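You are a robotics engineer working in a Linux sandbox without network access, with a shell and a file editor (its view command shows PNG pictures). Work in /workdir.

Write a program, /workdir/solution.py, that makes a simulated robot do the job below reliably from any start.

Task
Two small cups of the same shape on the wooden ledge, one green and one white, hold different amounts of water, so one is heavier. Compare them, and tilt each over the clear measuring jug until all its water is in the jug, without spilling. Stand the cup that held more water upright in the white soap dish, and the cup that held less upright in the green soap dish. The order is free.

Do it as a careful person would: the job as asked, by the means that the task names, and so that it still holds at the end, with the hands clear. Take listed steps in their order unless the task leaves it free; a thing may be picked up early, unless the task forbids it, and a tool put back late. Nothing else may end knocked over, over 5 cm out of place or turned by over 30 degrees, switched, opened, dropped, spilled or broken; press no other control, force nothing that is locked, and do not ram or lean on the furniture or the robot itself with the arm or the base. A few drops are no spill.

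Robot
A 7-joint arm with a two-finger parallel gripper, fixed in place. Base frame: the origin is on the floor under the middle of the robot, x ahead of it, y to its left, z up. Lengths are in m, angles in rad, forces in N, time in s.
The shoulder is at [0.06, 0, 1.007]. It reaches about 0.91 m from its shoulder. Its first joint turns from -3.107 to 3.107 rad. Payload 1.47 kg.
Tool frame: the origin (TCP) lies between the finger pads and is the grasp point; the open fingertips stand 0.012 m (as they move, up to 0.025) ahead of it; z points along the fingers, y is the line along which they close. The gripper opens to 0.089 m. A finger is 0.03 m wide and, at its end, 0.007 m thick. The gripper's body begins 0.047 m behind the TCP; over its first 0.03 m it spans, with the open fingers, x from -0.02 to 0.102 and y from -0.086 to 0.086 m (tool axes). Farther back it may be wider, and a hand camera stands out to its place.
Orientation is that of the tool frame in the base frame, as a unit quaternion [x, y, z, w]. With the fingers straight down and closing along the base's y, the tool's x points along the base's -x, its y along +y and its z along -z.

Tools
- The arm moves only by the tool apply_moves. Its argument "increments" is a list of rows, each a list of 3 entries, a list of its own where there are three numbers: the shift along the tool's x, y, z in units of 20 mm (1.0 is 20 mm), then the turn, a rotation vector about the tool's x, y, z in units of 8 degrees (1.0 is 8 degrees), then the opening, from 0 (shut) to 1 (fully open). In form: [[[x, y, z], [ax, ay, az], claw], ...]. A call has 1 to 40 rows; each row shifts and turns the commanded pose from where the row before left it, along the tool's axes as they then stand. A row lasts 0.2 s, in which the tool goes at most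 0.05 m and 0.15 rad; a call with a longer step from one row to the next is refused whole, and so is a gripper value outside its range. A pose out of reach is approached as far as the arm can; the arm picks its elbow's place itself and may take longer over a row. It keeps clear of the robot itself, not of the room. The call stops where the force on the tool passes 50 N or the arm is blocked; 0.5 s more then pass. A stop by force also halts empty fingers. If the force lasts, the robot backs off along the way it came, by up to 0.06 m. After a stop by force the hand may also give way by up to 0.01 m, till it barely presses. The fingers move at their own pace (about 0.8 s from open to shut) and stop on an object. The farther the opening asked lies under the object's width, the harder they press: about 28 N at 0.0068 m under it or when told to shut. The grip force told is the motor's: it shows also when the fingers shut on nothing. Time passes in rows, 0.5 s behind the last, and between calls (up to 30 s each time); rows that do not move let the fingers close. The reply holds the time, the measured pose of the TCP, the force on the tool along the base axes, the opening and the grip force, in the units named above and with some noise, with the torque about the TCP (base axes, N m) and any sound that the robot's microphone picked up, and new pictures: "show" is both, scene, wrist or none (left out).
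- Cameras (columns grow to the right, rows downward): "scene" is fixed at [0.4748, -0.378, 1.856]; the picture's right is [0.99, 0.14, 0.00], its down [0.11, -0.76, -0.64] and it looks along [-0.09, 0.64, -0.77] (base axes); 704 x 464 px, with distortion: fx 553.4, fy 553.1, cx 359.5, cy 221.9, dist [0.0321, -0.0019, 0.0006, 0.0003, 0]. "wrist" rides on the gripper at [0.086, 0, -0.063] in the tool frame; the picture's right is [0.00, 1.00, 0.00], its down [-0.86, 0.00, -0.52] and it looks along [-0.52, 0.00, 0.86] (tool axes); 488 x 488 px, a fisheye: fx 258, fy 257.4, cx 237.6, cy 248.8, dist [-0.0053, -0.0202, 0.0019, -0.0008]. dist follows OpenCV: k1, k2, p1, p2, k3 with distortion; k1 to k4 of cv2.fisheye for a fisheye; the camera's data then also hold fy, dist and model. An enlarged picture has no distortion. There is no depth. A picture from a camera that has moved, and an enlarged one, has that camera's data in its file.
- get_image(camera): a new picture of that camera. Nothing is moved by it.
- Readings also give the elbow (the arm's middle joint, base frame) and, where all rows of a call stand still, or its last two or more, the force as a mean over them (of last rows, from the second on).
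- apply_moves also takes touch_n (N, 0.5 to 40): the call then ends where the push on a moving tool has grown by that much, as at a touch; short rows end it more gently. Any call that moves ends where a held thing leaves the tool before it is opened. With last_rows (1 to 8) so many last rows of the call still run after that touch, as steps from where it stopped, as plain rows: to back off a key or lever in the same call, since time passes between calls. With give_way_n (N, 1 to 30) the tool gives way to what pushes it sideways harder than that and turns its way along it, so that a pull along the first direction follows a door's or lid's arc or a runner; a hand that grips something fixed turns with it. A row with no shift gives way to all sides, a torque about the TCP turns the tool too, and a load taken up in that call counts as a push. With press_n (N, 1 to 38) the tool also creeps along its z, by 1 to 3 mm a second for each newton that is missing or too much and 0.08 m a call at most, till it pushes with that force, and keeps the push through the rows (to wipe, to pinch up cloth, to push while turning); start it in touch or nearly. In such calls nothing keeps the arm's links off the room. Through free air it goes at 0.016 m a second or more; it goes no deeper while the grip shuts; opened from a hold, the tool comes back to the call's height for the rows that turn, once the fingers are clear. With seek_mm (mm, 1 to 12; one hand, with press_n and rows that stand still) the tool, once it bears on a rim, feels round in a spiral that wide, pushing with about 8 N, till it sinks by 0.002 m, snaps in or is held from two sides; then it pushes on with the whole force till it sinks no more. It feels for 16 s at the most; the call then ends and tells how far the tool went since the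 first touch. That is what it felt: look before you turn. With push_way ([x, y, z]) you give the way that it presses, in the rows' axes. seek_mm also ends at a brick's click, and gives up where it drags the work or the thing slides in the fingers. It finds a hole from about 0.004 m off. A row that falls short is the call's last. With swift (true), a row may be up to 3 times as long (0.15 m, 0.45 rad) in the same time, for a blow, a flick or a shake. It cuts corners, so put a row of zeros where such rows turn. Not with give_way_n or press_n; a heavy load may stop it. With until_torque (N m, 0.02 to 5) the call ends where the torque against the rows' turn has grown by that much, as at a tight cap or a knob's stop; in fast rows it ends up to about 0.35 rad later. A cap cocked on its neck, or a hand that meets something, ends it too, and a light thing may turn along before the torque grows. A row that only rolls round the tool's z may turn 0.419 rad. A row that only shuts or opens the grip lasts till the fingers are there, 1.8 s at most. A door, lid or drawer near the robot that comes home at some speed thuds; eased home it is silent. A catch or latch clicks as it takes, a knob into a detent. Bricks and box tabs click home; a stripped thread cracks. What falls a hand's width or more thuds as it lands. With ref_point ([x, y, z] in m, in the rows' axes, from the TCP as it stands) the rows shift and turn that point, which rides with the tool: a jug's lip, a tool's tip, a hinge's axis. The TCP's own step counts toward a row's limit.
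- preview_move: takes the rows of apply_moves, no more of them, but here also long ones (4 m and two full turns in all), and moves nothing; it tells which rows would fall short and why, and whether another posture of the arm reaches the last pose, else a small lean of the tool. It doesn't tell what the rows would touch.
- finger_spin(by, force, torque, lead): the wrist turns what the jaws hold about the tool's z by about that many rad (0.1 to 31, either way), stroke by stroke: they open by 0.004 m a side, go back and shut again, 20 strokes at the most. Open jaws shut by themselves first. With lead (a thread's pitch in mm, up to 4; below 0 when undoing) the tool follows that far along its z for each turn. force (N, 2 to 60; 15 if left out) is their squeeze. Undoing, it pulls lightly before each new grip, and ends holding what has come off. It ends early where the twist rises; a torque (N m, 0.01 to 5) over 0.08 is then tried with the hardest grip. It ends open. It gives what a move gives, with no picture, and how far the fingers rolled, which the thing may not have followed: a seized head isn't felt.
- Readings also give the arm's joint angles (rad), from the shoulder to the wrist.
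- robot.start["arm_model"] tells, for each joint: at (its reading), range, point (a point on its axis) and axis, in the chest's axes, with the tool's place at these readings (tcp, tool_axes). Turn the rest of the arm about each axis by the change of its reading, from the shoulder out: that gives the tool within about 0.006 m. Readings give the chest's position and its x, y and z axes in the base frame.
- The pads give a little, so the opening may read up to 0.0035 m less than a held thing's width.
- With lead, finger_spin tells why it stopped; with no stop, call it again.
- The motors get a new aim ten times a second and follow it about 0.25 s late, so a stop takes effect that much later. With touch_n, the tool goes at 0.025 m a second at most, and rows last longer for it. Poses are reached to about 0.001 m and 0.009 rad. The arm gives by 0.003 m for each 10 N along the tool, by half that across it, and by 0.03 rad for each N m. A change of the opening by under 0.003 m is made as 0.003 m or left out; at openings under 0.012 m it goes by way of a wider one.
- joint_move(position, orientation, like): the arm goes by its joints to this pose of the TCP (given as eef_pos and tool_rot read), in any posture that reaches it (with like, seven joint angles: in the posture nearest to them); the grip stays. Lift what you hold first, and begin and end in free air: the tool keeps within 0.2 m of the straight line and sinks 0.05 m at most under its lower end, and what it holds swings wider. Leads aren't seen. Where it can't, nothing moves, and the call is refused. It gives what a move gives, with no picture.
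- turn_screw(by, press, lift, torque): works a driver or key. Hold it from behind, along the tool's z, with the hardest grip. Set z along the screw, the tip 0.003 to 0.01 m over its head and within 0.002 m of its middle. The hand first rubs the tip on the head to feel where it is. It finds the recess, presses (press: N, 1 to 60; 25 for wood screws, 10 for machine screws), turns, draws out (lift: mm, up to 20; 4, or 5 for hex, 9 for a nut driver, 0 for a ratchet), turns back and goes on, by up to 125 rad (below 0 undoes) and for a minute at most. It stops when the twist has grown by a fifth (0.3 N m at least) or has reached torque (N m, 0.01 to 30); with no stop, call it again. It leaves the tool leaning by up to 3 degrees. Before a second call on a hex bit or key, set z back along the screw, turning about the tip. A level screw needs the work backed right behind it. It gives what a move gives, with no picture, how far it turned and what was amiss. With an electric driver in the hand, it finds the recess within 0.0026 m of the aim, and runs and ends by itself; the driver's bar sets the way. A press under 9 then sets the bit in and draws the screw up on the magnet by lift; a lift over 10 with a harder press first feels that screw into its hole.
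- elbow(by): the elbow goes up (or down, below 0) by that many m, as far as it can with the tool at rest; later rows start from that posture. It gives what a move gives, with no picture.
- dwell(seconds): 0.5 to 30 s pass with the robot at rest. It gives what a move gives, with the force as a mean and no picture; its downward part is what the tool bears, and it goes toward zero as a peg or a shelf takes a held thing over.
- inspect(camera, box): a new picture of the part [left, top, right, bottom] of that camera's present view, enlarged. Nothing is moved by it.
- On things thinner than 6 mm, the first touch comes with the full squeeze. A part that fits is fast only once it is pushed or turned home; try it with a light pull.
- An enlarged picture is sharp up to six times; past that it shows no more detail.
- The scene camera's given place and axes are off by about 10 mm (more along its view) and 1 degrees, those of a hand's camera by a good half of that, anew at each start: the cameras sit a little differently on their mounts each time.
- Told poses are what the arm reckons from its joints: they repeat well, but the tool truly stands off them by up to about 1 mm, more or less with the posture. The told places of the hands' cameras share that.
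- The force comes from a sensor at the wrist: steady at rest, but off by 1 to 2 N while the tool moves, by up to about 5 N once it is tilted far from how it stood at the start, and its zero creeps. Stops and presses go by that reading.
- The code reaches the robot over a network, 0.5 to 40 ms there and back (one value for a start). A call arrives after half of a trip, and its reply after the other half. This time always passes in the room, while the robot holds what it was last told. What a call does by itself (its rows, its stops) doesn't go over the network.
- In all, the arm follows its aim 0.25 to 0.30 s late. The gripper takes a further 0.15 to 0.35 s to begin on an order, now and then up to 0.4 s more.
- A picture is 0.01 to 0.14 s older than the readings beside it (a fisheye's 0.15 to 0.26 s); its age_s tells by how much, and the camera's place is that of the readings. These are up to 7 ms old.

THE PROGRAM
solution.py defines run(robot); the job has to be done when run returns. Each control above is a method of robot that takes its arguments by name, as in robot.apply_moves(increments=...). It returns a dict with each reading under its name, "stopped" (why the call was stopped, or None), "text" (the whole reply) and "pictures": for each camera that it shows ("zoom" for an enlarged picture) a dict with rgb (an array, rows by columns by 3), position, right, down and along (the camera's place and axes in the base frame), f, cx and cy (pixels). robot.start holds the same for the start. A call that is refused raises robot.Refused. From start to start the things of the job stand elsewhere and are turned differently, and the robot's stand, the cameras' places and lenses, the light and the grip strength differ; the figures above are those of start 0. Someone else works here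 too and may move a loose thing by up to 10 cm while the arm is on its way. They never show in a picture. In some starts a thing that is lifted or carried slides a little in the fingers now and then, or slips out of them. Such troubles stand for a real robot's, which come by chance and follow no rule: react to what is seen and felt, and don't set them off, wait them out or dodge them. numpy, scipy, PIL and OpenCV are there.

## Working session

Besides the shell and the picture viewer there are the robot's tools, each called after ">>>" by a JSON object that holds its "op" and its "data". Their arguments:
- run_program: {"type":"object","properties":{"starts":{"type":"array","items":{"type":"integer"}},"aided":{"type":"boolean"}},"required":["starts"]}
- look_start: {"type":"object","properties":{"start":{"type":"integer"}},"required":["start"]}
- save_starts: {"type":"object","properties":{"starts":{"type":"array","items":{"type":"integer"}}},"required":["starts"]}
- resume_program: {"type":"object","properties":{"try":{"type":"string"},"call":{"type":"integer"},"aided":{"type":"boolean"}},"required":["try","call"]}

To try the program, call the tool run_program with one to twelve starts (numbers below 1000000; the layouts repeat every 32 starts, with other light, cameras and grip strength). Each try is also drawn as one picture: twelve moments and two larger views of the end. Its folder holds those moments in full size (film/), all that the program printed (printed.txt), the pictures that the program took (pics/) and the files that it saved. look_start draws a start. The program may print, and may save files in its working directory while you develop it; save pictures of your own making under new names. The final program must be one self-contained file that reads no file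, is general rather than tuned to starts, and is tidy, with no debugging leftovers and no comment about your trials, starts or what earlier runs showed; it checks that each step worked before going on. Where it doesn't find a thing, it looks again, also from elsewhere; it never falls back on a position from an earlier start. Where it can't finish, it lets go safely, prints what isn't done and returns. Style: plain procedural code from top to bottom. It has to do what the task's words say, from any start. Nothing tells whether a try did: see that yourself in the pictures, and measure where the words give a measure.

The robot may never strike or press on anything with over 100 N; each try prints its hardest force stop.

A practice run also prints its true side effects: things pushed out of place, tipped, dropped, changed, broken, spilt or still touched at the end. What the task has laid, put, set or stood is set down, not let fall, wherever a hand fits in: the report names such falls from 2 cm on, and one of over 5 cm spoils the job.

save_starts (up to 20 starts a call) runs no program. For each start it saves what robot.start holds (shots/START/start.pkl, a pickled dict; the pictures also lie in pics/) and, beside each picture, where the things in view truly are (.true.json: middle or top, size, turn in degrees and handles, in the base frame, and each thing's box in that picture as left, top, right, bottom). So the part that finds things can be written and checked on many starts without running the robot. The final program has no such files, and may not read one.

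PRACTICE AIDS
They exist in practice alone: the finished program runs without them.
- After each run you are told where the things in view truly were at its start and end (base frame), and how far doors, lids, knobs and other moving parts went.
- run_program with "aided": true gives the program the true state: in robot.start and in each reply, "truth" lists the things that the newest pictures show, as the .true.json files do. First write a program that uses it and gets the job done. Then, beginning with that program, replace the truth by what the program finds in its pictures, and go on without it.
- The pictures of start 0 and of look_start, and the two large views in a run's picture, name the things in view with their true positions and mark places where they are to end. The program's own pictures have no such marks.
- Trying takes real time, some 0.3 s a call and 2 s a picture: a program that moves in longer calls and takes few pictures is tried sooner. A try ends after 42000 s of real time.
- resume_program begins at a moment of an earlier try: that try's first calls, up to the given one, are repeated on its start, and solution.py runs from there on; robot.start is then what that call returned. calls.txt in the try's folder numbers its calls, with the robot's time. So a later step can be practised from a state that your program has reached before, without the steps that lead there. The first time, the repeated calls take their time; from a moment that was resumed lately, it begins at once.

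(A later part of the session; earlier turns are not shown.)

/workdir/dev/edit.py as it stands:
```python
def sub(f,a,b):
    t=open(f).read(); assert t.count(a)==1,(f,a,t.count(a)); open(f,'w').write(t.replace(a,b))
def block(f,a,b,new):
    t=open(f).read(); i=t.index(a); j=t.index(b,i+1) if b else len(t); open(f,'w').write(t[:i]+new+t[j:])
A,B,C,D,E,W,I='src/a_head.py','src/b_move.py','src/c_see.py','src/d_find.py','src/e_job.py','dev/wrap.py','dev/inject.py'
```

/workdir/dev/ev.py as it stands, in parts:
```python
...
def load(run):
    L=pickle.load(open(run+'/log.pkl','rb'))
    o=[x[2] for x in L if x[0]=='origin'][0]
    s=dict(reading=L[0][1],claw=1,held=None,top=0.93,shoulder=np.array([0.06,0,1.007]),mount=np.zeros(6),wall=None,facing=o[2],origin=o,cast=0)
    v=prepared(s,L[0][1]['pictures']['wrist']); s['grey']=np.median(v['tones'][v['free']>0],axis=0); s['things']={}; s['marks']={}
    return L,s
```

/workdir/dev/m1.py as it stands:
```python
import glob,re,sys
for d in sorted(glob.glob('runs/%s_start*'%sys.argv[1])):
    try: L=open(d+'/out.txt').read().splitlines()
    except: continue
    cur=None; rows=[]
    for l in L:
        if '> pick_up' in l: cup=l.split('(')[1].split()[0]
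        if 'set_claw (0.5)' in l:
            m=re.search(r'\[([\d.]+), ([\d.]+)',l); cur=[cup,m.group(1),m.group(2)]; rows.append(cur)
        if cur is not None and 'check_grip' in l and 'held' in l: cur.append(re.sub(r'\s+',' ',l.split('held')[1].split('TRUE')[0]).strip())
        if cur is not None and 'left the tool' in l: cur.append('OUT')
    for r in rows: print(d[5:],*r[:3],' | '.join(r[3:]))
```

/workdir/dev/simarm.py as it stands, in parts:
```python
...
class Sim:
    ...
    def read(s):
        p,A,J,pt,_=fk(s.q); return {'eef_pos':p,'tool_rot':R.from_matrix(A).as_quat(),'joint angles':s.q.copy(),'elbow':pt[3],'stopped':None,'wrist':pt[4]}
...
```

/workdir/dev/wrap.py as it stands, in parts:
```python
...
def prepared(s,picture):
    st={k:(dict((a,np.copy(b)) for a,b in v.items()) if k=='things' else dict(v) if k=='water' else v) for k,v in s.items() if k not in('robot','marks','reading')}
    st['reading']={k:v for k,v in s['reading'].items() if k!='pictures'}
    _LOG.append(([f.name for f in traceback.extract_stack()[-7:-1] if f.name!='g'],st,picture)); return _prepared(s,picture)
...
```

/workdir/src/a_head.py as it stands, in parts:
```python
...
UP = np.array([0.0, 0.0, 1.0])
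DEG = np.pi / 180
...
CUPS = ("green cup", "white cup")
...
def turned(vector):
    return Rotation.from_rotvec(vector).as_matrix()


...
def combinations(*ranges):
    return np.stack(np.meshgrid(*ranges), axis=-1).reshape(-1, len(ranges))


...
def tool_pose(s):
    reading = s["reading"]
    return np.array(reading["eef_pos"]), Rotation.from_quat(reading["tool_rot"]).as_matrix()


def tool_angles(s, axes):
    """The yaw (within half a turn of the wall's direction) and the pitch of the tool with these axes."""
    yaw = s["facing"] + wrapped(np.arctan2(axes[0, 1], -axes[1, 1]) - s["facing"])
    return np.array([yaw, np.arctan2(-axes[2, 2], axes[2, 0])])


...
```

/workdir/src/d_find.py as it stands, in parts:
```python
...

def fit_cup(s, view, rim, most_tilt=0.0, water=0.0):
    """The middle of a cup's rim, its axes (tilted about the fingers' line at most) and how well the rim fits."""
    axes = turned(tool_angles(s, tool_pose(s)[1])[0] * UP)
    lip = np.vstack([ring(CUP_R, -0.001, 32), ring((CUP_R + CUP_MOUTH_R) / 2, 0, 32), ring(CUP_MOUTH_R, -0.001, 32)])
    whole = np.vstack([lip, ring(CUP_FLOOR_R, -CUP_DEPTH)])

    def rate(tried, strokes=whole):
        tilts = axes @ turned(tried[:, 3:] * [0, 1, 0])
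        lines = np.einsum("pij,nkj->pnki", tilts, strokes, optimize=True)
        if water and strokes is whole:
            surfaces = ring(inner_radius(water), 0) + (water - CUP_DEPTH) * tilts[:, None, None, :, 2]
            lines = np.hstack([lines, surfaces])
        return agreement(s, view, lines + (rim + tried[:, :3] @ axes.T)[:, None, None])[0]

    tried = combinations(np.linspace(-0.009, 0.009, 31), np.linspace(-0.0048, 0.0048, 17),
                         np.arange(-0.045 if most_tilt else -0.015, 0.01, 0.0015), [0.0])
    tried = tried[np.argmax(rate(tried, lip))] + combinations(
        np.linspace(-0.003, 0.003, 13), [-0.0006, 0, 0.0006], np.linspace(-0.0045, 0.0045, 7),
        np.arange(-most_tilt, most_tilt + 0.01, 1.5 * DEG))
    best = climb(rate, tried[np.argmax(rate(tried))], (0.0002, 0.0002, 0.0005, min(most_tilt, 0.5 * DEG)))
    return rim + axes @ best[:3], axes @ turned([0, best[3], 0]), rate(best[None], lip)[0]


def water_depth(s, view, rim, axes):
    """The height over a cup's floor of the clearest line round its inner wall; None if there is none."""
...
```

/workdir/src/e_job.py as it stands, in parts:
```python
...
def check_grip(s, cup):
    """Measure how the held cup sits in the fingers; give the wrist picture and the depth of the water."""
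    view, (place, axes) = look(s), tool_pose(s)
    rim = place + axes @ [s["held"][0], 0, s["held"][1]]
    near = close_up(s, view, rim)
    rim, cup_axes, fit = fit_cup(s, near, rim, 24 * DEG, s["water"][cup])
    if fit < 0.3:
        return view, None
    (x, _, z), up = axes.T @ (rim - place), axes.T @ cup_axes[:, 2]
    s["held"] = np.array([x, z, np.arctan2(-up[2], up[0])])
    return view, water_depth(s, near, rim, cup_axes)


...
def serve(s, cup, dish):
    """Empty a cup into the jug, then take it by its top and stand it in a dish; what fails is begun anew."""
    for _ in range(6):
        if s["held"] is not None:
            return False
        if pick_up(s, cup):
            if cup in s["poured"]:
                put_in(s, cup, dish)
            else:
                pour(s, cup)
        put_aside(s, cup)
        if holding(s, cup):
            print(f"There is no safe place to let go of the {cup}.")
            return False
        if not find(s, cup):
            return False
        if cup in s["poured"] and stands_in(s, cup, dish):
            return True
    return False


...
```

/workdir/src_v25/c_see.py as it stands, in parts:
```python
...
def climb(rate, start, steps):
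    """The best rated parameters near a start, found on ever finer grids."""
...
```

```bash
cd /workdir && python3 dev/m1.py 034 | cut -c1-220; grep -v "freest_yaw\|fit_cup\|water_depth\|jug_gone\|RAISE" runs/034_start47/out.txt | cut -c1-170 | sed -n '8,200p' | grep -v "^ *< \(hover\|set_claw\|stands\)" | head -120
```

```text
034_start135 white 0.0571 19.3 [ 14.9 -14.2] 43.2 | [ 15.2 -14.6] 44.0 | [ 16.5 -14.4] 46.4 | [ 16.2 -14.6] 46.4
034_start135 white 0.0592 19.8 [-7.8 8.1] 44.2 | [-8.2 8.2] 44.3
034_start135 white 0.0588 20.0 [ 4.7 -4.2] 44.9 | [ 4.5 -4.4] 45.1
034_start135 green 0.0547 17.8 [ 14.6 -14.5] 46.1 | [ 14.3 -14.5] 43.9 | [ 14.2 -14.3] 44.8 | [ 14.5 -14.4] 45.2
034_start135 green 0.0553 18.1 [ 4.5 -3.9] 45.1 | [ 2.9 -6.8] 50.3
034_start146 white 0.0569 27.6 [ 15. -14.6] 44.2 | [ 14.7 -14.4] 44.4 | [ 14.5 -14.6] 45.0 | [ 14.5 -14.1] 45.0
034_start146 white 0.0556 27.7 [ 5.3 -4. ] 44.5 | [ 5.3 -4. ] 44.5
034_start146 green 0.0576 27.6 [ 15.6 -14. ] 45.2 | [ 15.3 -13.7] 45.2 | [ 15.4 -13.7] 45.2 | [ 15.5 -13.9] 45.3
034_start146 green 0.0583 27.7 [ 4.5 -3.3] 44.6 | [ 4.7 -3.8] 44.6
034_start162 white 0.0592 28.8 [ 14.8 -14.4] 44.7 | [ 14.1 -15. ] 44.8 | [ 13.8 -15.1] 45.9 | [ 14. -15.] 46.0
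034_start162 white 0.0588 27.9 [ 4.6 -4. ] 45.1 | [ 4.7 -4.3] 45.1
034_start162 green 0.0584 27.1 [ 14.5 -14.6] 46.0 | [ 14.7 -14.4] 46.1 | [ 17.3 -11.9] 44.8 | [ 20. -13.8] 45.8
034_start162 green 0.0568 27.4 [ 5.1 -4.6] 45.1 | [ 5.1 -4.2] 45.0
034_start168 white 0.058 27.5 [ 15.1 -13.9] 45.0 | [ 14.9 -14.3] 45.7 | [ 15.4 -14.3] 43.8 | [ 15. -14.] 44.8
034_start168 white 0.0576 27.5 [ 3.8 -4. ] 45.2 | [ 4.3 -4.2] 45.2
034_start168 green 0.0555 27.6 [ 14.5 -14.2] 45.4 | [ 14.1 -14.1] 44.9 | [ 14.1 -14.3] 44.9 | [ 14.2 -13.8] 44.9
034_start168 green 0.0584 27.8 [ 4.8 -4.2] 44.9 | [ 4.8 -3.9] 45.0
034_start47 white 0.0592 27.4 [ 16. -13.7] 42.3 | [ 14.6 -14.1] 45.1 | [ 14.5 -14.6] 45.2 | [ 14.5 -14.4] 45.0
034_start47 white 0.0592 27.9 [ 3.9 -3.9] 45.4 | [ 3.7 -3.8] 45.4
034_start47 green 0.0592 28.1 [-8.1 8.7] 47.1 | [-8.3 8.7] 46.1
034_start47 green 0.0592 28.5 [ 14.4 -14.7] 47.8 | [ 15.4 -13.8] 45.1 | [ 16.2 -13.7] 45.5 | [ 17.4 -12.7] 44.6
034_start47 green 0.0588 27.2 [-6.3 7.8] 45.1 | [-6.4 7.5] 45.4
034_start47 green 0.0581 27.6 OUT
034_start47 green 0.056 28.0 [ 4.8 -4. ] 45.2 | [ 4.9 -3.9] 45.3
   < still_there ({},white cup) True ([0.466 0.495 0.   ],0.6894,1.0)
 > serve (white cup,green dish) t 79.2
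   > pick_up (white cup) t 79.2
     < still_there ({},white cup) True ([0.467 0.496 0.   ],0.7501,0.66593426)
     < check_grip (white cup) ({},0.016) held [ 16.  -13.7] 42.3
   < pick_up  True 
   > pour (white cup) t 93.7
     < freest_pour (white cup) ([-0.958  0.     0.   ],0.008279) way -100 room 0.0083
     < check_grip (white cup) ({},0.0165) held [ 14.6 -14.1] 45.1
     < still_there ({},clear jug) True ([0.503 0.337 0.799],0.7532,0.39164403)
     < check_grip (white cup) ({},-0.0005) held [ 14.5 -14.6] 45.2
   < pour  True 
   < level_way (white cup,[0.447 0.474 1.004],) False 
   < check_grip (white cup) ({},-0.0005) held [ 14.5 -14.4] 45.0
   > set_down (white cup,[0.447 0.474 0.93 ]) t 134.9
     SHORT 140.5 [-0.3 -0.2 11.3] stopped in row 13: the force on the tool changed by as much as was asked; the commanded po 0.0592 [-0.1, -0.6, 1.2] 
   < set_down  True 
   < find (white cup) True (white cup)[0.446 0.472 0.   ]
   > stands_in (white cup,green dish) t 151.5
     < still_there ({},green dish) True ([0.303 0.515 0.171],0.8199,1.0)
   > pick_up (white cup) t 152.3
     > hover_over (white cup) t 152.3
       < still_there ({},white cup) True ([0.447 0.471 0.   ],0.7348,1.0)
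     < still_there ({},white cup) True ([0.448 0.472 0.   ],0.7824,0.8754883)
     < check_grip (white cup) ({},-0.0005) held [ 3.9 -3.9] 45.4
   < pick_up  True 
   > put_in (white cup,green dish) t 173.8
     < level_way (white cup,[0.304 0.515 1.024],) True 
     < check_grip (white cup) ({},-0.0005) held [ 3.7 -3.8] 45.4
     < still_there ({},green dish) True ([0.303 0.515 0.188],0.8302,0.2467041)
     > set_down (white cup,[0.304 0.515 0.934]) t 181.2
       SHORT 187.1 [ 0.   1.  11.3] stopped in row 14: the force on the tool changed by as much as was asked; the commanded po 0.0592 [-0.3, -0.1, 0.9] 
     < set_down  True 
   < put_in  True 
   < find (white cup) True (white cup)[0.304 0.515 0.   ]
   > stands_in (white cup,green dish) t 198.0
     < still_there ({},green dish) True ([0.303 0.515 0.182],0.8424,1.0)
 < serve  True 
 > serve (green cup,white dish) t 198.8
   > pick_up (green cup) t 198.8
     > hover_over (green cup) t 198.8
       < still_there ({},green cup) True ([0.664 0.278 0.   ],0.8056,1.0)
     < still_there ({},green cup) True ([0.665 0.278 0.   ],0.8039,0.7172038)
     < check_grip (green cup) ({},0.025) held [-8.1  8.7] 47.1
   < pick_up  False 
   < level_way (green cup,[0.659 0.262 1.036],) False 
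   < check_grip (green cup) ({},0.0235) held [-8.3  8.7] 46.1
   > set_down (green cup,[0.659 0.262 0.929]) t 235.7
     SHORT 241.7 [ 0.7  0.5 12.3] stopped in row 13: the force on the tool changed by as much as was asked; the commanded po 0.0595 [-0.4, 0.4, 1.0] 
   < set_down  True 
   < find (green cup) True (green cup)[0.658 0.262 0.   ]
   > pick_up (green cup) t 251.0
     > hover_over (green cup) t 251.0
       < still_there ({},green cup) True ([0.659 0.263 0.   ],0.8026,1.0)
     < still_there ({},green cup) True ([0.659 0.263 0.   ],0.804,0.66796875)
     < check_grip (green cup) ({},0.0235) held [ 14.4 -14.7] 47.8
   < pick_up  True 
   > pour (green cup) t 275.1
     < freest_pour (green cup) ([-0.958  0.     0.   ],0.009276) way -100 room 0.0093
     < check_grip (green cup) ({},0.023) held [ 15.4 -13.8] 45.1
     < still_there ({},clear jug) True ([0.503 0.339 0.799],0.7835,0.4194548)
     < check_grip (green cup) ({},-0.0005) held [ 16.2 -13.7] 45.5
   < pour  True 
   < level_way (green cup,[0.658 0.26  1.003],) False 
   < check_grip (green cup) ({},-0.0005) held [ 17.4 -12.7] 44.6
   > set_down (green cup,[0.659 0.262 0.929]) t 318.9
     SHORT 324.6 [ 0.3 -1.  11.5] stopped in row 13: the force on the tool changed by as much as was asked; the commanded po 0.057 [-0.4, 0.0, 0.8] 
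   < set_down  True 
   < find (green cup) True (green cup)[0.66 0.26 0.  ]
   > stands_in (green cup,white dish) t 334.5
     < still_there ({},white dish) True ([0.745 0.17  1.236],0.8646,1.0)
   > pick_up (green cup) t 335.3
     > hover_over (green cup) t 335.3
       < still_there ({},green cup) True ([0.659 0.261 0.   ],0.7775,1.0)
     < still_there ({},green cup) True ([0.66  0.261 0.   ],0.8269,0.8756307)
     < check_grip (green cup) ({},-0.001) held [-6.3  7.8] 45.1
   < pick_up  False 
   < level_way (green cup,[0.659 0.261 1.034],) True 
   < check_grip (green cup) ({},-0.0005) held [-6.4  7.5] 45.4
   > set_down (green cup,[0.659 0.262 0.929]) t 358.8
     SHORT 364.5 [ 0.3 -0.4 11.7] stopped in row 13: the force on the tool changed by as much as was asked; the commanded po 0.0584 [-0.3, 0.0, 1.3] 
   < set_down  True 
   < find (green cup) True (green cup)[0.66  0.261 0.   ]
   > stands_in (green cup,white dish) t 374.0
     < still_there ({},white dish) True ([0.745 0.17  1.246],0.8719,1.0)
   > pick_up (green cup) t 374.8
     > hover_over (green cup) t 374.8
       < still_there ({},green cup) True ([0.661 0.261 0.   ],0.801,1.0)
     < still_there ({},green cup) True ([0.66  0.262 0.   ],0.8075,0.8613281)
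     SHORT 394.5 [-0.   0.4  0. ] stopped in row 5: the held thing left the tool; the commanded pose is now the measured one 0.0441 [-0.2, -0.2, 0.6] 
   < pick_up  False 
   < find (green cup) True (green cup)[0.66  0.255 0.   ]
   > stands_in (green cup,white dish) t 402.1
     < still_there ({},white dish) True ([0.746 0.17  1.236],0.8677,1.0)
   > pick_up (green cup) t 402.9
     > hover_over (green cup) t 402.9
       < still_there ({},green cup) True ([0.661 0.256 0.   ],0.7982,1.0)
     < still_there ({},green cup) True ([0.661 0.256 0.   ],0.8289,0.89404297)
     < check_grip (green cup) ({},-0.0005) held [ 4.8 -4. ] 45.2
   < pick_up  True 
   > put_in (green cup,white dish) t 422.8
     < level_way (green cup,[0.746 0.17  1.021],) True 
     < check_grip (green cup) ({},-0.0015) held [ 4.9 -3.9] 45.3
     < still_there ({},white dish) True ([0.745 0.171 1.246],0.8505,0.286811)
     > set_down (green cup,[0.746 0.17  0.933]) t 428.1
       SHORT 434.7 [ 0.1 -0.1 11.4] stopped in row 14: the force on the tool changed by as much as was asked; the commanded po 0.056 [-0.2, -0.3, 1.3] 
     < set_down  True 
   < put_in  True 
   < find (green cup) True (green cup)[0.749 0.169 0.   ]
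   > stands_in (green cup,white dish) t 446.6
     < still_there ({},white dish) True ([0.745 0.17  1.246],0.8244,1.0)
 < serve  True 
 < find (green cup) True (green cup)[0.749 0.169 0.   ]
 > stands_in (green cup,white dish) t 449.1
   < still_there ({},white dish) True ([0.746 0.17  1.246],0.8186,1.0)
 < find (white cup) True (white cup)[0.303 0.515 0.   ]
 > stands_in (white cup,green dish) t 457.1
   < still_there ({},green dish) True ([0.303 0.515 0.182],0.8408,1.0)
 cpu 48.755556558
```

```bash
cd /workdir && grep -A12 "> put_in" runs/034_start146/out.txt | grep -v "water_depth\|freest" | cut -c1-190; grep -c RAISE runs/034*/out.txt; grep -h "UNWIND\|SOUND" runs/034*/out.txt | cut -c1-200;  grep -h "level_way" runs/034*/out.txt | awk '{print $NF}' | sort | uniq -c
```

```text
   > put_in (white cup,green dish) t 178.7
     < level_way (white cup,[0.202 0.455 1.021],) True 
       < fit_cup ({},[0.202 0.456 1.027],0.4189,-0.001) ([0.201 0.447 1.03 ],,0.2862) 
     < check_grip (white cup) ({},None) held [ 5.3 -4. ] 44.5
     < still_there ({},green dish) True ([0.202 0.456 0.75 ],0.8601,0.26529947)
     > set_down (white cup,[0.202 0.455 0.932]) t 184.1
       SHORT 189.7 [ 0.6 -0.1 13.3] stopped in row 13: the force on the tool changed by as much as was asked; the commanded po 0.0548 [0.0, 0.9, 1.3] 
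       < set_claw (0.8) None [0.0708, 0.0, [-0.1, 0.9, 0.4]]
     < set_down  True 
   < put_in  True 
   < find (white cup) True (white cup)[0.202 0.452 0.   ]
   > stands_in (white cup,green dish) t 200.5
--
   > put_in (green cup,white dish) t 308.3
     < level_way (green cup,[0.608 0.099 1.021],) True 
       < fit_cup ({},[0.608 0.099 1.027],0.4189,-0.001) ([0.608 0.101 1.027],,0.6642) 
     < check_grip (green cup) ({},-0.0005) held [ 4.7 -3.8] 44.6
     < still_there ({},white dish) True ([0.608 0.101 0.757],0.799,0.24782985)
     > set_down (green cup,[0.608 0.1   0.931]) t 314.0
       SHORT 320.0 [ 1.2 -4.1 11.9] stopped in row 14: the force on the tool changed by as much as was asked; the commanded po 0.0583 [-0.2, -0.6, 1.0] 
       < set_claw (0.8) None [0.0712, 0.1, [-0.2, 0.6, 0.5]]
     < set_down  True 
   < put_in  True 
   < find (green cup) True (green cup)[0.61  0.094 0.   ]
runs/034_start135/out.txt:3
runs/034_start143/out.txt:9
runs/034_start146/out.txt:10
runs/034_start162/out.txt:12
runs/034_start168/out.txt:6
runs/034_start47/out.txt:0
     11 False
     12 True
```

View /workdir/runs/034_start146/film.png

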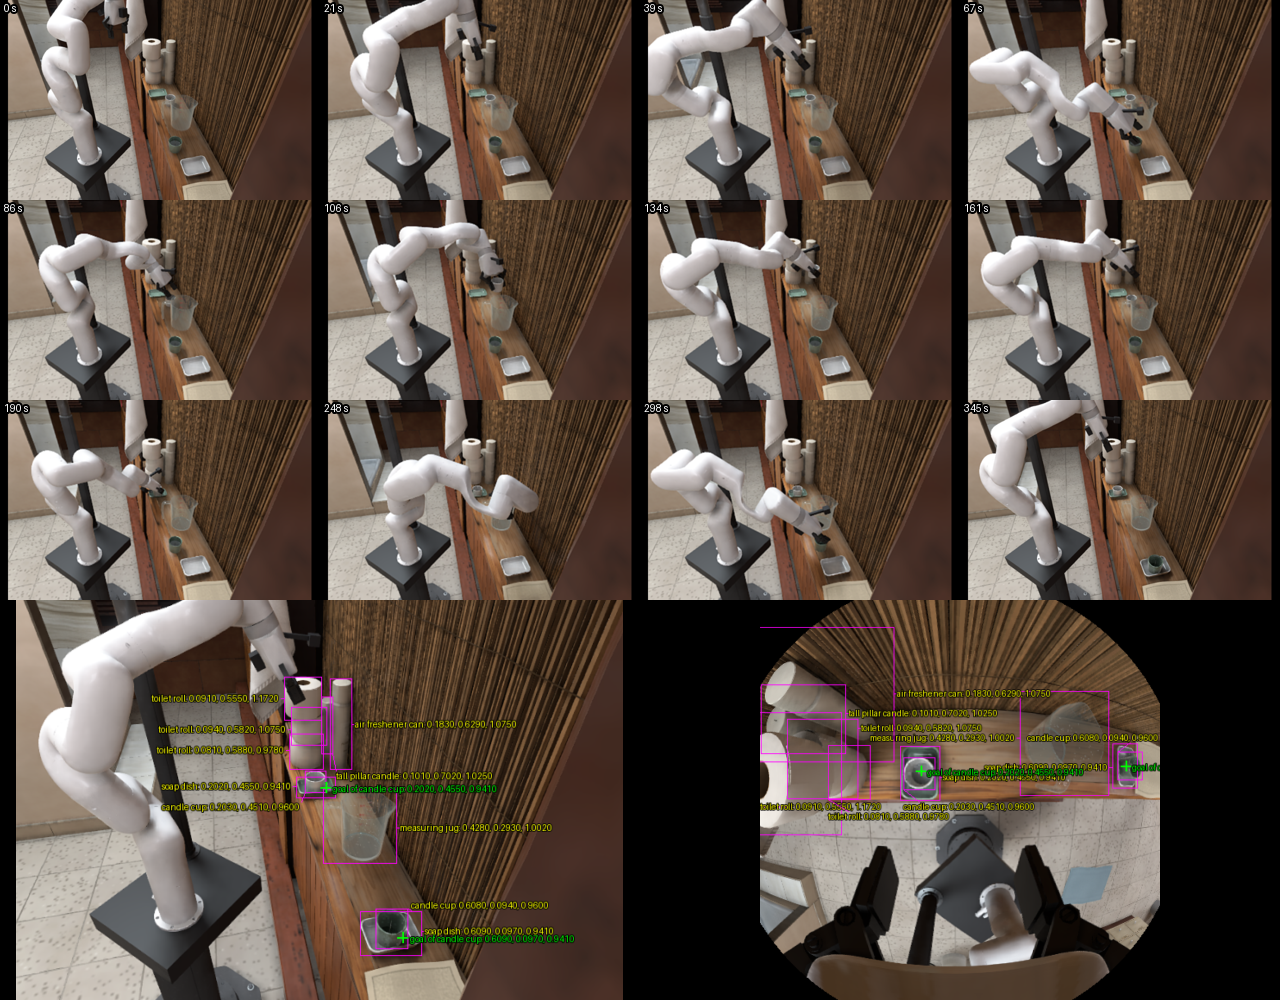

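```bash
cd /workdir && cat > dev/m11.py <<'E'
import pickle,glob,sys
exec(''.join(open(f).read() for f in sorted(glob.glob('src/*.py'))))
np.set_printoptions(precision=3,suppress=True,linewidth=200)
L=pickle.load(open('runs/%s/log.pkl'%sys.argv[1],'rb')); ims=[]
T=[tuple(map(float,a.split('-'))) for a in sys.argv[2:]]
for who,s,pic in L:
    r=s['reading']
    if any(a<r['time']<b for a,b in T):
        print(who[-3:],r['time'],r['eef_pos'],r['joint angles'],r['opening']); ims.append(cv2.resize(pic['rgb'],(488,488)))
while len(ims)%4: ims.append(0*ims[0])
cv2.imwrite('dev/m11.png',np.vstack([np.hstack(ims[i:i+4]) for i in range(0,len(ims),4)])[...,::-1])
E
python3 dev/m11.py 034_start146 177-185 313-330; grep -n "RAISE" runs/034_start146/out.txt | cut -c1-170
```

```text
['pick_up', 'check_grip', 'look'] 178.7 [0.3184, 0.4187, 1.0166] [0.702, -0.349, 0.293, 2.574, -0.48, 0.148, 0.681] 0.0556
['pick_up', 'check_grip', 'close_up'] 178.7 [0.3184, 0.4187, 1.0166] [0.702, -0.349, 0.293, 2.574, -0.48, 0.148, 0.681] 0.0556
['put_in', 'check_grip', 'look'] 184.1 [0.2018, 0.4547, 1.0207] [1.424, -0.41, -0.19, 2.66, -0.18, 0.093, 0.086] 0.0548
['put_in', 'check_grip', 'close_up'] 184.1 [0.2018, 0.4547, 1.0207] [1.424, -0.41, -0.19, 2.66, -0.18, 0.093, 0.086] 0.0548
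['put_in', 'check_grip', 'look'] 314.0 [0.6074, 0.0991, 1.021] [0.061, -0.122, 0.122, 2.402, 0.023, 0.068, -0.009] 0.0583
['put_in', 'check_grip', 'close_up'] 314.0 [0.6074, 0.0991, 1.021] [0.061, -0.122, 0.122, 2.402, 0.023, 0.068, -0.009] 0.0583
2:   RAISE_ELBOW [1.754, -0.504, -0.202, 1.581, -0.19, 1.681, 0.195] -> [1.754, -0.504, -0.201, 1.581, -0.19, 1.681, 0.195] None 
3:   RAISE_ELBOW [1.669, -0.464, -0.297, 1.55, -0.234, 1.726, 0.258] -> [1.669, -0.463, -0.297, 1.55, -0.236, 1.726, 0.258] None 
4:   RAISE_ELBOW [1.553, -0.36, -0.4, 1.473, -0.234, 1.751, 0.305] -> [1.553, -0.36, -0.4, 1.473, -0.234, 1.751, 0.305] None 
5:   RAISE_ELBOW [1.658, -0.572, -0.393, 1.724, -0.279, 1.468, 0.099] -> [1.48, -0.539, -0.305, 1.73, -0.183, 1.447, 0.023] None 
6:   RAISE_ELBOW [1.613, -0.693, -0.41, 1.92, -0.075, 1.189, -0.29] -> [1.121, -0.6, -0.162, 1.909, 0.265, 1.222, -0.557] None 
25:   RAISE_ELBOW [0.241, -0.632, 0.599, 2.276, -0.18, 0.777, 0.778] -> [0.614, -0.525, 0.325, 2.257, -0.483, 0.846, 1.002] None 
104:       RAISE_ELBOW [1.044, -0.764, -0.276, 2.26, -0.433, 0.997, 0.41] -> [0.834, -0.735, -0.148, 2.271, -0.269, 0.951, 0.286] None 
129:   RAISE_ELBOW [0.958, -0.597, -0.579, 2.304, -0.101, 0.602, -0.3] -> [0.515, -0.496, -0.216, 2.295, 0.325, 0.628, -0.609] None 
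180:   RAISE_ELBOW [0.318, -0.572, 0.281, 1.737, 0.236, 1.524, -0.154] -> [0.703, -0.536, 0.08, 1.742, 0.047, 1.497, 0.003] None 
181:   RAISE_ELBOW [0.747, -0.49, 0.349, 1.67, 0.031, 1.518, 0.309] -> [1.159, -0.447, 0.108, 1.67, -0.152, 1.529, 0.457] None 
```

View /workdir/dev/m11.png

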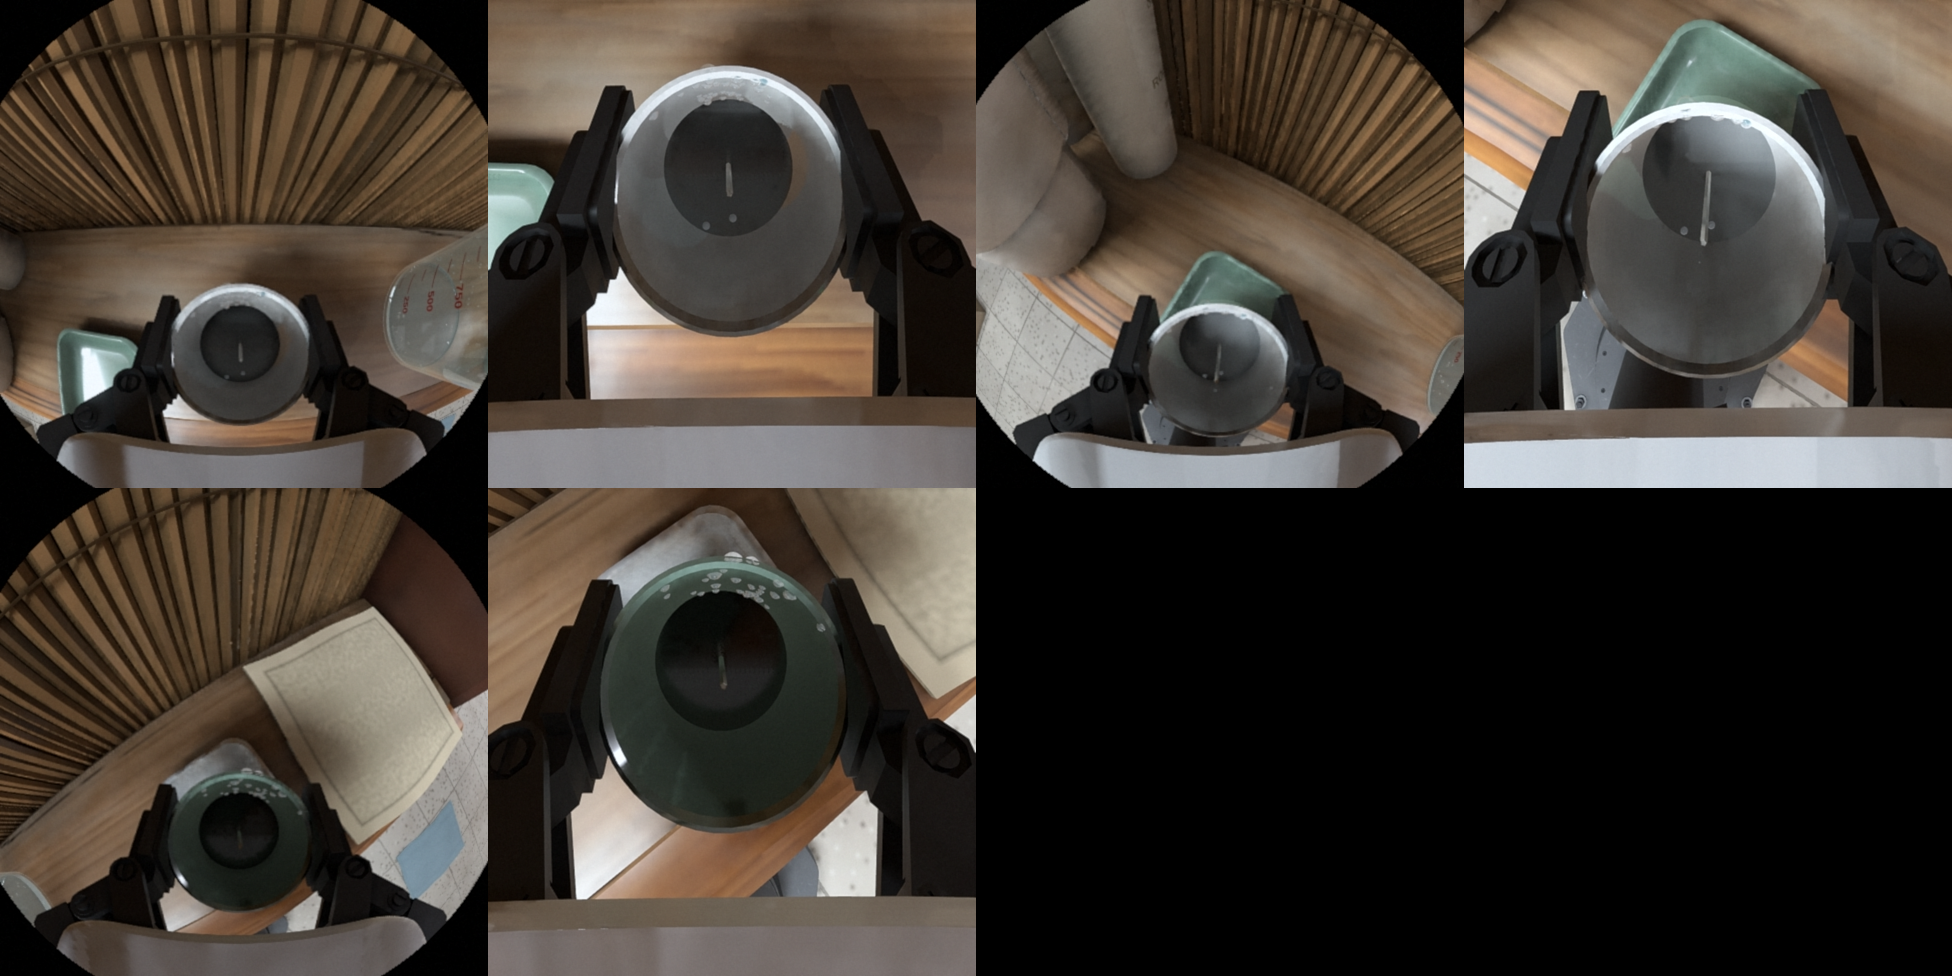

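```bash
cd /workdir && python3 - <<'E'
import glob,re,numpy as np
R=[]
for f in sorted(glob.glob('runs/0[123]*/out.txt')):
    L=open(f).read().splitlines()
    for a,b in zip(L,L[1:]):
        if '> set_down' in a and 'SHORT' in b:
            v=np.array(re.search(r'\[([^\]]*)\]',b).group(1).split(),float); R.append((np.hypot(*v[:2]),f))
R.sort(); print(len(R),[(round(a,1),f[5:-8]) for a,f in R[-8:]],R[len(R)//2][0])
E
cat > dev/m12.py <<'E'
# collect all grip checks
import pickle,glob,sys
out=[]
for d in sorted(glob.glob('runs/0[23]*_start*')):
    try: L=pickle.load(open(d+'/log.pkl','rb'))
    except Exception: continue
    if d<'runs/022': continue
    for who,s,pic in L:
        if 'check_grip' in who and 'close_up' in who: out.append((d,s,pic))
pickle.dump(out,open('dev/grips.pkl','wb')); print(len(out),pic['rgb'].shape)
E
python3 dev/m12.py; rm dev/surveys.pkl; ls -la dev/grips.pkl; df -h /workdir | tail -1
```

```text
193 [(np.float64(1.2), '034_start162'), (np.float64(1.2), '015_start47'), (np.float64(1.3), '016_start37'), (np.float64(1.4), '013_start3'), (np.float64(1.6), '022_start65'), (np.float64(1.6), '022_start64'), (np.float64(2.2), '015_start32'), (np.float64(4.3), '034_start146')] 0.58309518948453
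404 (488, 488, 3)
-rw-r--r-- 1 agent agent 289737817 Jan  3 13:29 dev/grips.pkl
/dev/vda        252G  7.0G   75G   9% /
```

```bash
cd /workdir && cp -r src src_v34 && python3 - <<'E'
import sys; sys.path.insert(0,'/workdir/dev')
from edit import *
sub(D,'''    tried = combinations(np.linspace(-0.009, 0.009, 31), np.linspace(-0.0048, 0.0048, 17),
                         np.arange(-0.045 if most_tilt else -0.015, 0.01, 0.0015), [0.0])
''','''    ahead, aside, down, most_tilt = (0.021, 0.0018, 0.045, 36 * DEG) if held else (0.009, 0.0048, 0.015, 0.0)
    tried = combinations(np.arange(-ahead, ahead + 1e-6, 0.0006), np.arange(-aside, aside + 1e-6, 0.0006),
                         np.arange(-down, 0.013, 0.0015), [0.0])
''')
sub(D,'''def fit_cup(s, view, rim, most_tilt=0.0, water=0.0):
    """The middle of a cup's rim, its axes (tilted about the fingers' line at most) and how well the rim fits."""''',
'''def fit_cup(s, view, rim, held=False, water=0.0):
    """The middle of a cup's rim, its axes (a held cup may tilt about the fingers' line) and how well it fits."""''')
sub(E,'fit_cup(s, near, rim, 24 * DEG, s["water"][cup])','fit_cup(s, near, rim, True, s["water"][cup])')
sub(E,'''    for _ in range(6):
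        if s["held"]''','''    for _ in range(10):
        if s["held"]''')
E
cat > dev/m13.py <<'E'
import pickle,glob,sys,time
exec(''.join(open(f).read() for f in sorted(glob.glob('src/*.py'))))
old={}; exec(''.join(open(f).read() for f in sorted(glob.glob('src_v34/*.py'))),old)
np.set_printoptions(precision=1,suppress=True,linewidth=200)
Y=[];T=0;F=[]
for i,(d,s,pic) in enumerate(pickle.load(open('dev/grips.pkl','rb'))):
    if i%2!=int(sys.argv[1]): continue
    place,axes=tool_pose(s); rim=place+axes@[s['held'][0],0,s['held'][1]]; Z=turned(tool_angles(s,axes)[0]*UP)
    v=prepared(s,pic); cup=max(CUPS,key=lambda c:(c=='green cup')==(np.median(v['tones'][150:-150,150:-150,2])-s['grey'][2]>0.15))
    t=time.process_time(); a=fit_cup(s,v,rim,True,s['water'][cup]); T+=time.process_time()-t
    Y.append(((a[0]-rim)@Z)[1]*1000); F.append(a[2])
    if a[2]<0.52 or np.abs(a[0]-rim).max()>0.004:
        b=old['fit_cup'](s,v,rim,24*DEG,s['water'][cup])
        print(i,d[5:],s['reading']['time'],cup,*['%s %.0f %.2f |'%((k[0]-rim)@Z*1000,np.arcsin(k[1][:,2]@Z[:,0])/DEG,k[2]) for k in (a,b)],flush=True)
print(np.percentile(Y,[0,5,50,95,100]),np.sort(F)[:5]*100,T/len(Y))
E
python3 dev/m13.py 0 > /tmp/a0 & python3 dev/m13.py 1 > /tmp/a1; wait; cat /tmp/a0 /tmp/a1
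```

```text
72 022_start78 88.0 white cup [ 1.   1.4 -8.5] 1 0.65 | [ 1.1  1.4 -8.5] 1 0.65 |
116 023_start110 284.8 white cup [-3.3 -2.6 -1.4] -9 0.53 | [-0.1 -2.7  0. ] 0 0.63 |
136 023_start47 221.2 white cup [-7.4  0.8 -0.9] -5 0.48 | [-7.4  0.8 -0.9] -5 0.48 |
138 023_start47 287.5 white cup [ -5.3   2.4 -38.8] 15 0.25 | [ -5.3   2.4 -38.8] 15 0.25 |
158 023_start66 442.3 green cup [-14.6  -1.2  -2.5] -7 0.44 | [-11.8   0.3   7.6] -16 0.46 |
164 023_start69 182.2 white cup [-0.5  2.7  0.1] -3 0.51 | [-0.5  2.7  0.1] -3 0.51 |
166 023_start69 224.4 white cup [-5.7  0.6 -2.6] -2 0.46 | [-4.2  3.   2. ] -6 0.48 |
172 023_start69 354.5 green cup [-2.9  0.9 -1. ] -3 0.40 | [-4.6  1.9 -2.8] -5 0.47 |
342 034_start135 169.3 white cup [  0.2  -0.  -18.2] 1 0.68 | [  0.2  -0.  -18.2] 1 0.68 |
394 034_start47 226.9 white cup [  2.6  -0.8 -34.5] 16 0.75 | [  2.6  -0.8 -34.5] 16 0.75 |
400 034_start47 355.6 white cup [  1.   -0.4 -16.9] -0 0.70 | [  1.   -0.4 -16.9] -0 0.70 |
[-2.8 -2.3 -0.4  1.6  2.8] [25.2 40.2 44.5 46.1 48.3] 1.180601138524753
101 023_start108 213.3 white cup [-8.7 -1.3 -4.2] -3 0.49 | [-8.7 -1.3 -4.2] -4 0.49 |
129 023_start112 297.9 green cup [-1.6  0.9  0.6] -4 0.47 | [-1.6  0.9  0.6] -4 0.47 |
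131 023_start112 341.3 green cup [-3.5  1.1  0.2] -2 0.50 | [-3.5  1.1  0.2] -2 0.50 |
137 023_start47 253.2 white cup [-12.3  -0.7  -6.1] -4 0.41 | [-9.2 -0.5 -0.4] -10 0.46 |
139 023_start47 322.9 white cup [-19.3  -2.2  10. ] -1 0.26 | [-10.7  -1.3  10.3] -12 0.38 |
163 023_start69 167.7 white cup [-10.2   2.4  -4.9] -9 0.52 | [-10.2   2.4  -4.9] -9 0.52 |
215 024_start114 232.6 white cup [-3.7  0.2  8.3] -6 0.62 | [-3.7  0.2  8.3] -6 0.62 |
219 024_start114 316.2 green cup [-1.8  2.1 -2.3] -2 0.51 | [-1.8  2.1 -2.3] -2 0.51 |
285 025_start135 247.7 green cup [-4.4  0.3 -1.4] -9 0.57 | [-4.4  0.3 -1.4] -9 0.57 |
351 034_start135 344.4 green cup [-3.2 -2.   0.9] -5 0.43 | [-3.2 -2.1  0.9] -5 0.43 |
357 034_start146 184.1 white cup [-8.2 -1.6  3. ] -11 0.29 | [-8.2 -1.6  3. ] -11 0.29 |
[-2.7 -2.2 -0.4  1.9  2.9] [26.2 28.6 41.3 43.2 46.5] 1.1992822637029708
```

```bash
cd /workdir && python3 - <<'E'
import sys; sys.path.insert(0,'/workdir/dev')
from edit import *
block(D,'    ahead, aside, down, most_tilt','def water_depth(','''    ahead, down, lean = (0.018, 0.045, 12 * DEG) if held else (0.009, 0.015, 0.0)
    found = []
    for tilt in np.unique(lean * np.arange(-2, 3)):
        tried = combinations(np.arange(-ahead, ahead, 0.0007), np.linspace(-0.004, 0.004, 11),
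                             np.arange(-down, 0.013, 0.002), [tilt])
        tried = tried[np.argmax(rate(tried, lip[::2]))] + combinations(
            np.linspace(-0.003, 0.003, 13), [-0.0006, 0, 0.0006], np.linspace(-0.0045, 0.0045, 7),
            np.unique(np.linspace(-lean, lean, 17)))
        found.append(climb(rate, tried[np.argmax(rate(tried))], (0.0002, 0.0002, 0.0005, lean / 24)))
    best = found[np.argmax(rate(np.array(found)))]
    return rim + axes @ best[:3], axes @ turned([0, best[3], 0]), rate(best[None], lip)[0]


''')
E
python3 dev/m13.py 0 > /tmp/a0 & python3 dev/m13.py 1 > /tmp/a1; wait; cat /tmp/a0 /tmp/a1
```

```text
Still running in the background as job /tmp/bash_jobs.1000/71370cbdb73b (pid 8255).
```

```bash
cat /tmp/a0 /tmp/a1; cat /tmp/bash_jobs.1000/71370cbdb73b/stderr
```

```text
72 022_start78 88.0 white cup [ 1.1  1.5 -8.5] 1 0.65 | [ 1.1  1.4 -8.5] 1 0.65 |
130 023_start112 314.8 green cup [-1.1  1.   5.6] -4 0.52 | [-2.6  1.2  3. ] -4 0.55 |
136 023_start47 221.2 white cup [-7.4  0.8 -0.9] -4 0.48 | [-7.4  0.8 -0.9] -5 0.48 |
138 023_start47 287.5 white cup [-13.6   1.7   9.8] -13 0.42 | [ -5.3   2.4 -38.8] 15 0.25 |
158 023_start66 442.3 green cup [-14.6  -1.1  -1. ] -9 0.48 | [-11.8   0.3   7.6] -16 0.46 |
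164 023_start69 182.2 white cup [-0.5  2.7 -0.5] -2 0.49 | [-0.5  2.7  0.1] -3 0.51 |
166 023_start69 224.4 white cup [-4.3  3.   1.9] -6 0.49 | [-4.2  3.   2. ] -6 0.48 |
172 023_start69 354.5 green cup [-1.1  0.9 -0.5] -1 0.40 | [-4.6  1.9 -2.8] -5 0.47 |
220 024_start114 335.4 green cup [-0.   2.4  0.2] -0 0.47 | [0.7 1.5 2.4] -0 0.64 |
342 034_start135 169.3 white cup [  0.2  -0.  -18.2] 1 0.68 | [  0.2  -0.  -18.2] 1 0.68 |
394 034_start47 226.9 white cup [ -0.8  -0.9 -32.1] -8 0.70 | [  2.6  -0.8 -34.5] 16 0.75 |
400 034_start47 355.6 white cup [  1.   -0.3 -16.9] -0 0.70 | [  1.   -0.4 -16.9] -0 0.70 |
[-2.8 -2.3 -0.4  1.8  3. ] [39.7 42.4 46.8 48.1 48.2] 3.216499168945547
101 023_start108 213.3 white cup [-7.6 -2.4 -1.2] -5 0.53 | [-8.7 -1.3 -4.2] -4 0.49 |
129 023_start112 297.9 green cup [-1.6  0.9  0.6] -4 0.47 | [-1.6  0.9  0.6] -4 0.47 |
131 023_start112 341.3 green cup [-3.4  1.   0.3] -2 0.49 | [-3.5  1.1  0.2] -2 0.50 |
137 023_start47 253.2 white cup [-9.2  0.7  1.3] -11 0.55 | [-9.2 -0.5 -0.4] -10 0.46 |
139 023_start47 322.9 white cup [-9.1 -0.4 12.8] -15 0.51 | [-10.7  -1.3  10.3] -12 0.38 |
147 023_start47 500.2 green cup [-2.6  2.6 -1.2] -3 0.50 | [-1.3  1.9  0.3] -1 0.57 |
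163 023_start69 167.7 white cup [-9.1  2.6 -1.7] -11 0.51 | [-10.2   2.4  -4.9] -9 0.52 |
215 024_start114 232.6 white cup [-3.7  0.2  8.3] -6 0.62 | [-3.7  0.2  8.3] -6 0.62 |
219 024_start114 316.2 green cup [-1.8  2.1 -2.3] -2 0.50 | [-1.8  2.1 -2.3] -2 0.51 |
285 025_start135 247.7 green cup [-4.4  0.3 -1.4] -9 0.57 | [-4.4  0.3 -1.4] -9 0.57 |
313 025_start143 174.2 white cup [ 1.8  1.  -0.8] 1 0.36 | [-1.7 -1.1  1.6] -6 0.56 |
351 034_start135 344.4 green cup [-3.1 -2.1  1. ] -5 0.42 | [-3.2 -2.1  0.9] -5 0.43 |
357 034_start146 184.1 white cup [-6.5  0.1  2.3] -4 0.50 | [-8.2 -1.6  3. ] -11 0.29 |
[-2.7 -2.3 -0.3  1.9  2.9] [35.8 42.4 46.5 48.8 50. ] 3.2379603424603935
```

```bash
cd /workdir && python3 - <<'E'
import sys; sys.path.insert(0,'/workdir/dev')
from edit import *
block(D,'    ahead, down, lean =','def water_depth(','''    ahead, aside, down, lean = (0.015, 0.0036, 0.045, 12 * DEG) if held else (0.009, 0.0048, 0.015, 0.0)
    found = []
    for tilt in sorted(set(lean * np.arange(-2, 3)), key=abs):
        tried = combinations(np.arange(-ahead, ahead, 0.0006), np.arange(-aside, aside, 0.0006),
                             np.arange(-down, 0.013, 0.0015), [tilt])
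        tried = tried[np.argmax(rate(tried, lip))] + combinations(
            np.linspace(-0.003, 0.003, 13), [-0.0006, 0, 0.0006], np.linspace(-0.0045, 0.0045, 7),
            np.unique(np.linspace(-lean, lean, 17)))
        found.append(climb(rate, tried[np.argmax(rate(tried))], (0.0002, 0.0002, 0.0005, lean / 24)))
        best = found[np.argmax(rate(np.array(found)))]
        fit = rate(best[None], lip)[0]
        if fit > 0.53:
            break
    return rim + axes @ best[:3], axes @ turned([0, best[3], 0]), fit


''')
E
python3 dev/m13.py 0 > /tmp/a0 & python3 dev/m13.py 1 > /tmp/a1; wait; cat /tmp/a0 /tmp/a1
```

```text
72 022_start78 88.0 white cup [ 1.1  1.4 -8.5] 1 0.65 | [ 1.1  1.4 -8.5] 1 0.65 |
136 023_start47 221.2 white cup [-7.4  0.8 -0.9] -5 0.48 | [-7.4  0.8 -0.9] -5 0.48 |
138 023_start47 287.5 white cup [ -5.3   2.4 -38.7] 15 0.25 | [ -5.3   2.4 -38.8] 15 0.25 |
158 023_start66 442.3 green cup [-14.7  -1.2  -1.3] -9 0.47 | [-11.8   0.3   7.6] -16 0.46 |
164 023_start69 182.2 white cup [-0.5  2.7  0.1] -3 0.51 | [-0.5  2.7  0.1] -3 0.51 |
166 023_start69 224.4 white cup [-4.2  3.   2. ] -6 0.48 | [-4.2  3.   2. ] -6 0.48 |
172 023_start69 354.5 green cup [-4.8  1.6 -3.3] -5 0.46 | [-4.6  1.9 -2.8] -5 0.47 |
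342 034_start135 169.3 white cup [  0.2  -0.  -18.2] 1 0.68 | [  0.2  -0.  -18.2] 1 0.68 |
394 034_start47 226.9 white cup [ -0.8  -0.9 -32.1] -9 0.70 | [  2.6  -0.8 -34.5] 16 0.75 |
400 034_start47 355.6 white cup [  1.   -0.4 -16.9] -0 0.70 | [  1.   -0.4 -16.9] -0 0.70 |
[-2.8 -2.3 -0.4  1.8  3. ] [25.4 45.6 47.4 48.2 48.3] 1.1088141024257419
101 023_start108 213.3 white cup [-7.6 -2.4 -1.2] -5 0.53 | [-8.7 -1.3 -4.2] -4 0.49 |
129 023_start112 297.9 green cup [-1.6  0.9  0.6] -4 0.47 | [-1.6  0.9  0.6] -4 0.47 |
131 023_start112 341.3 green cup [-3.5  1.1  0.2] -2 0.50 | [-3.5  1.1  0.2] -2 0.50 |
137 023_start47 253.2 white cup [-8.8  0.8  2.7] -13 0.53 | [-9.2 -0.5 -0.4] -10 0.46 |
139 023_start47 322.9 white cup [-12.    0.6  10.7] -14 0.45 | [-10.7  -1.3  10.3] -12 0.38 |
163 023_start69 167.7 white cup [-10.3   2.5  -4.9] -10 0.52 | [-10.2   2.4  -4.9] -9 0.52 |
215 024_start114 232.6 white cup [-3.7  0.2  8.3] -6 0.62 | [-3.7  0.2  8.3] -6 0.62 |
219 024_start114 316.2 green cup [-1.8  2.1 -2.3] -2 0.51 | [-1.8  2.1 -2.3] -2 0.51 |
285 025_start135 247.7 green cup [-4.4  0.3 -1.4] -9 0.57 | [-4.4  0.3 -1.4] -9 0.57 |
351 034_start135 344.4 green cup [-3.2 -2.1  0.9] -5 0.43 | [-3.2 -2.1  0.9] -5 0.43 |
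357 034_start146 184.1 white cup [-8.2 -1.6  3. ] -11 0.29 | [-8.2 -1.6  3. ] -11 0.29 |
[-2.7 -2.3 -0.3  1.9  2.9] [28.6 43.2 44.7 46.5 49.7] 1.1692928937821787
```

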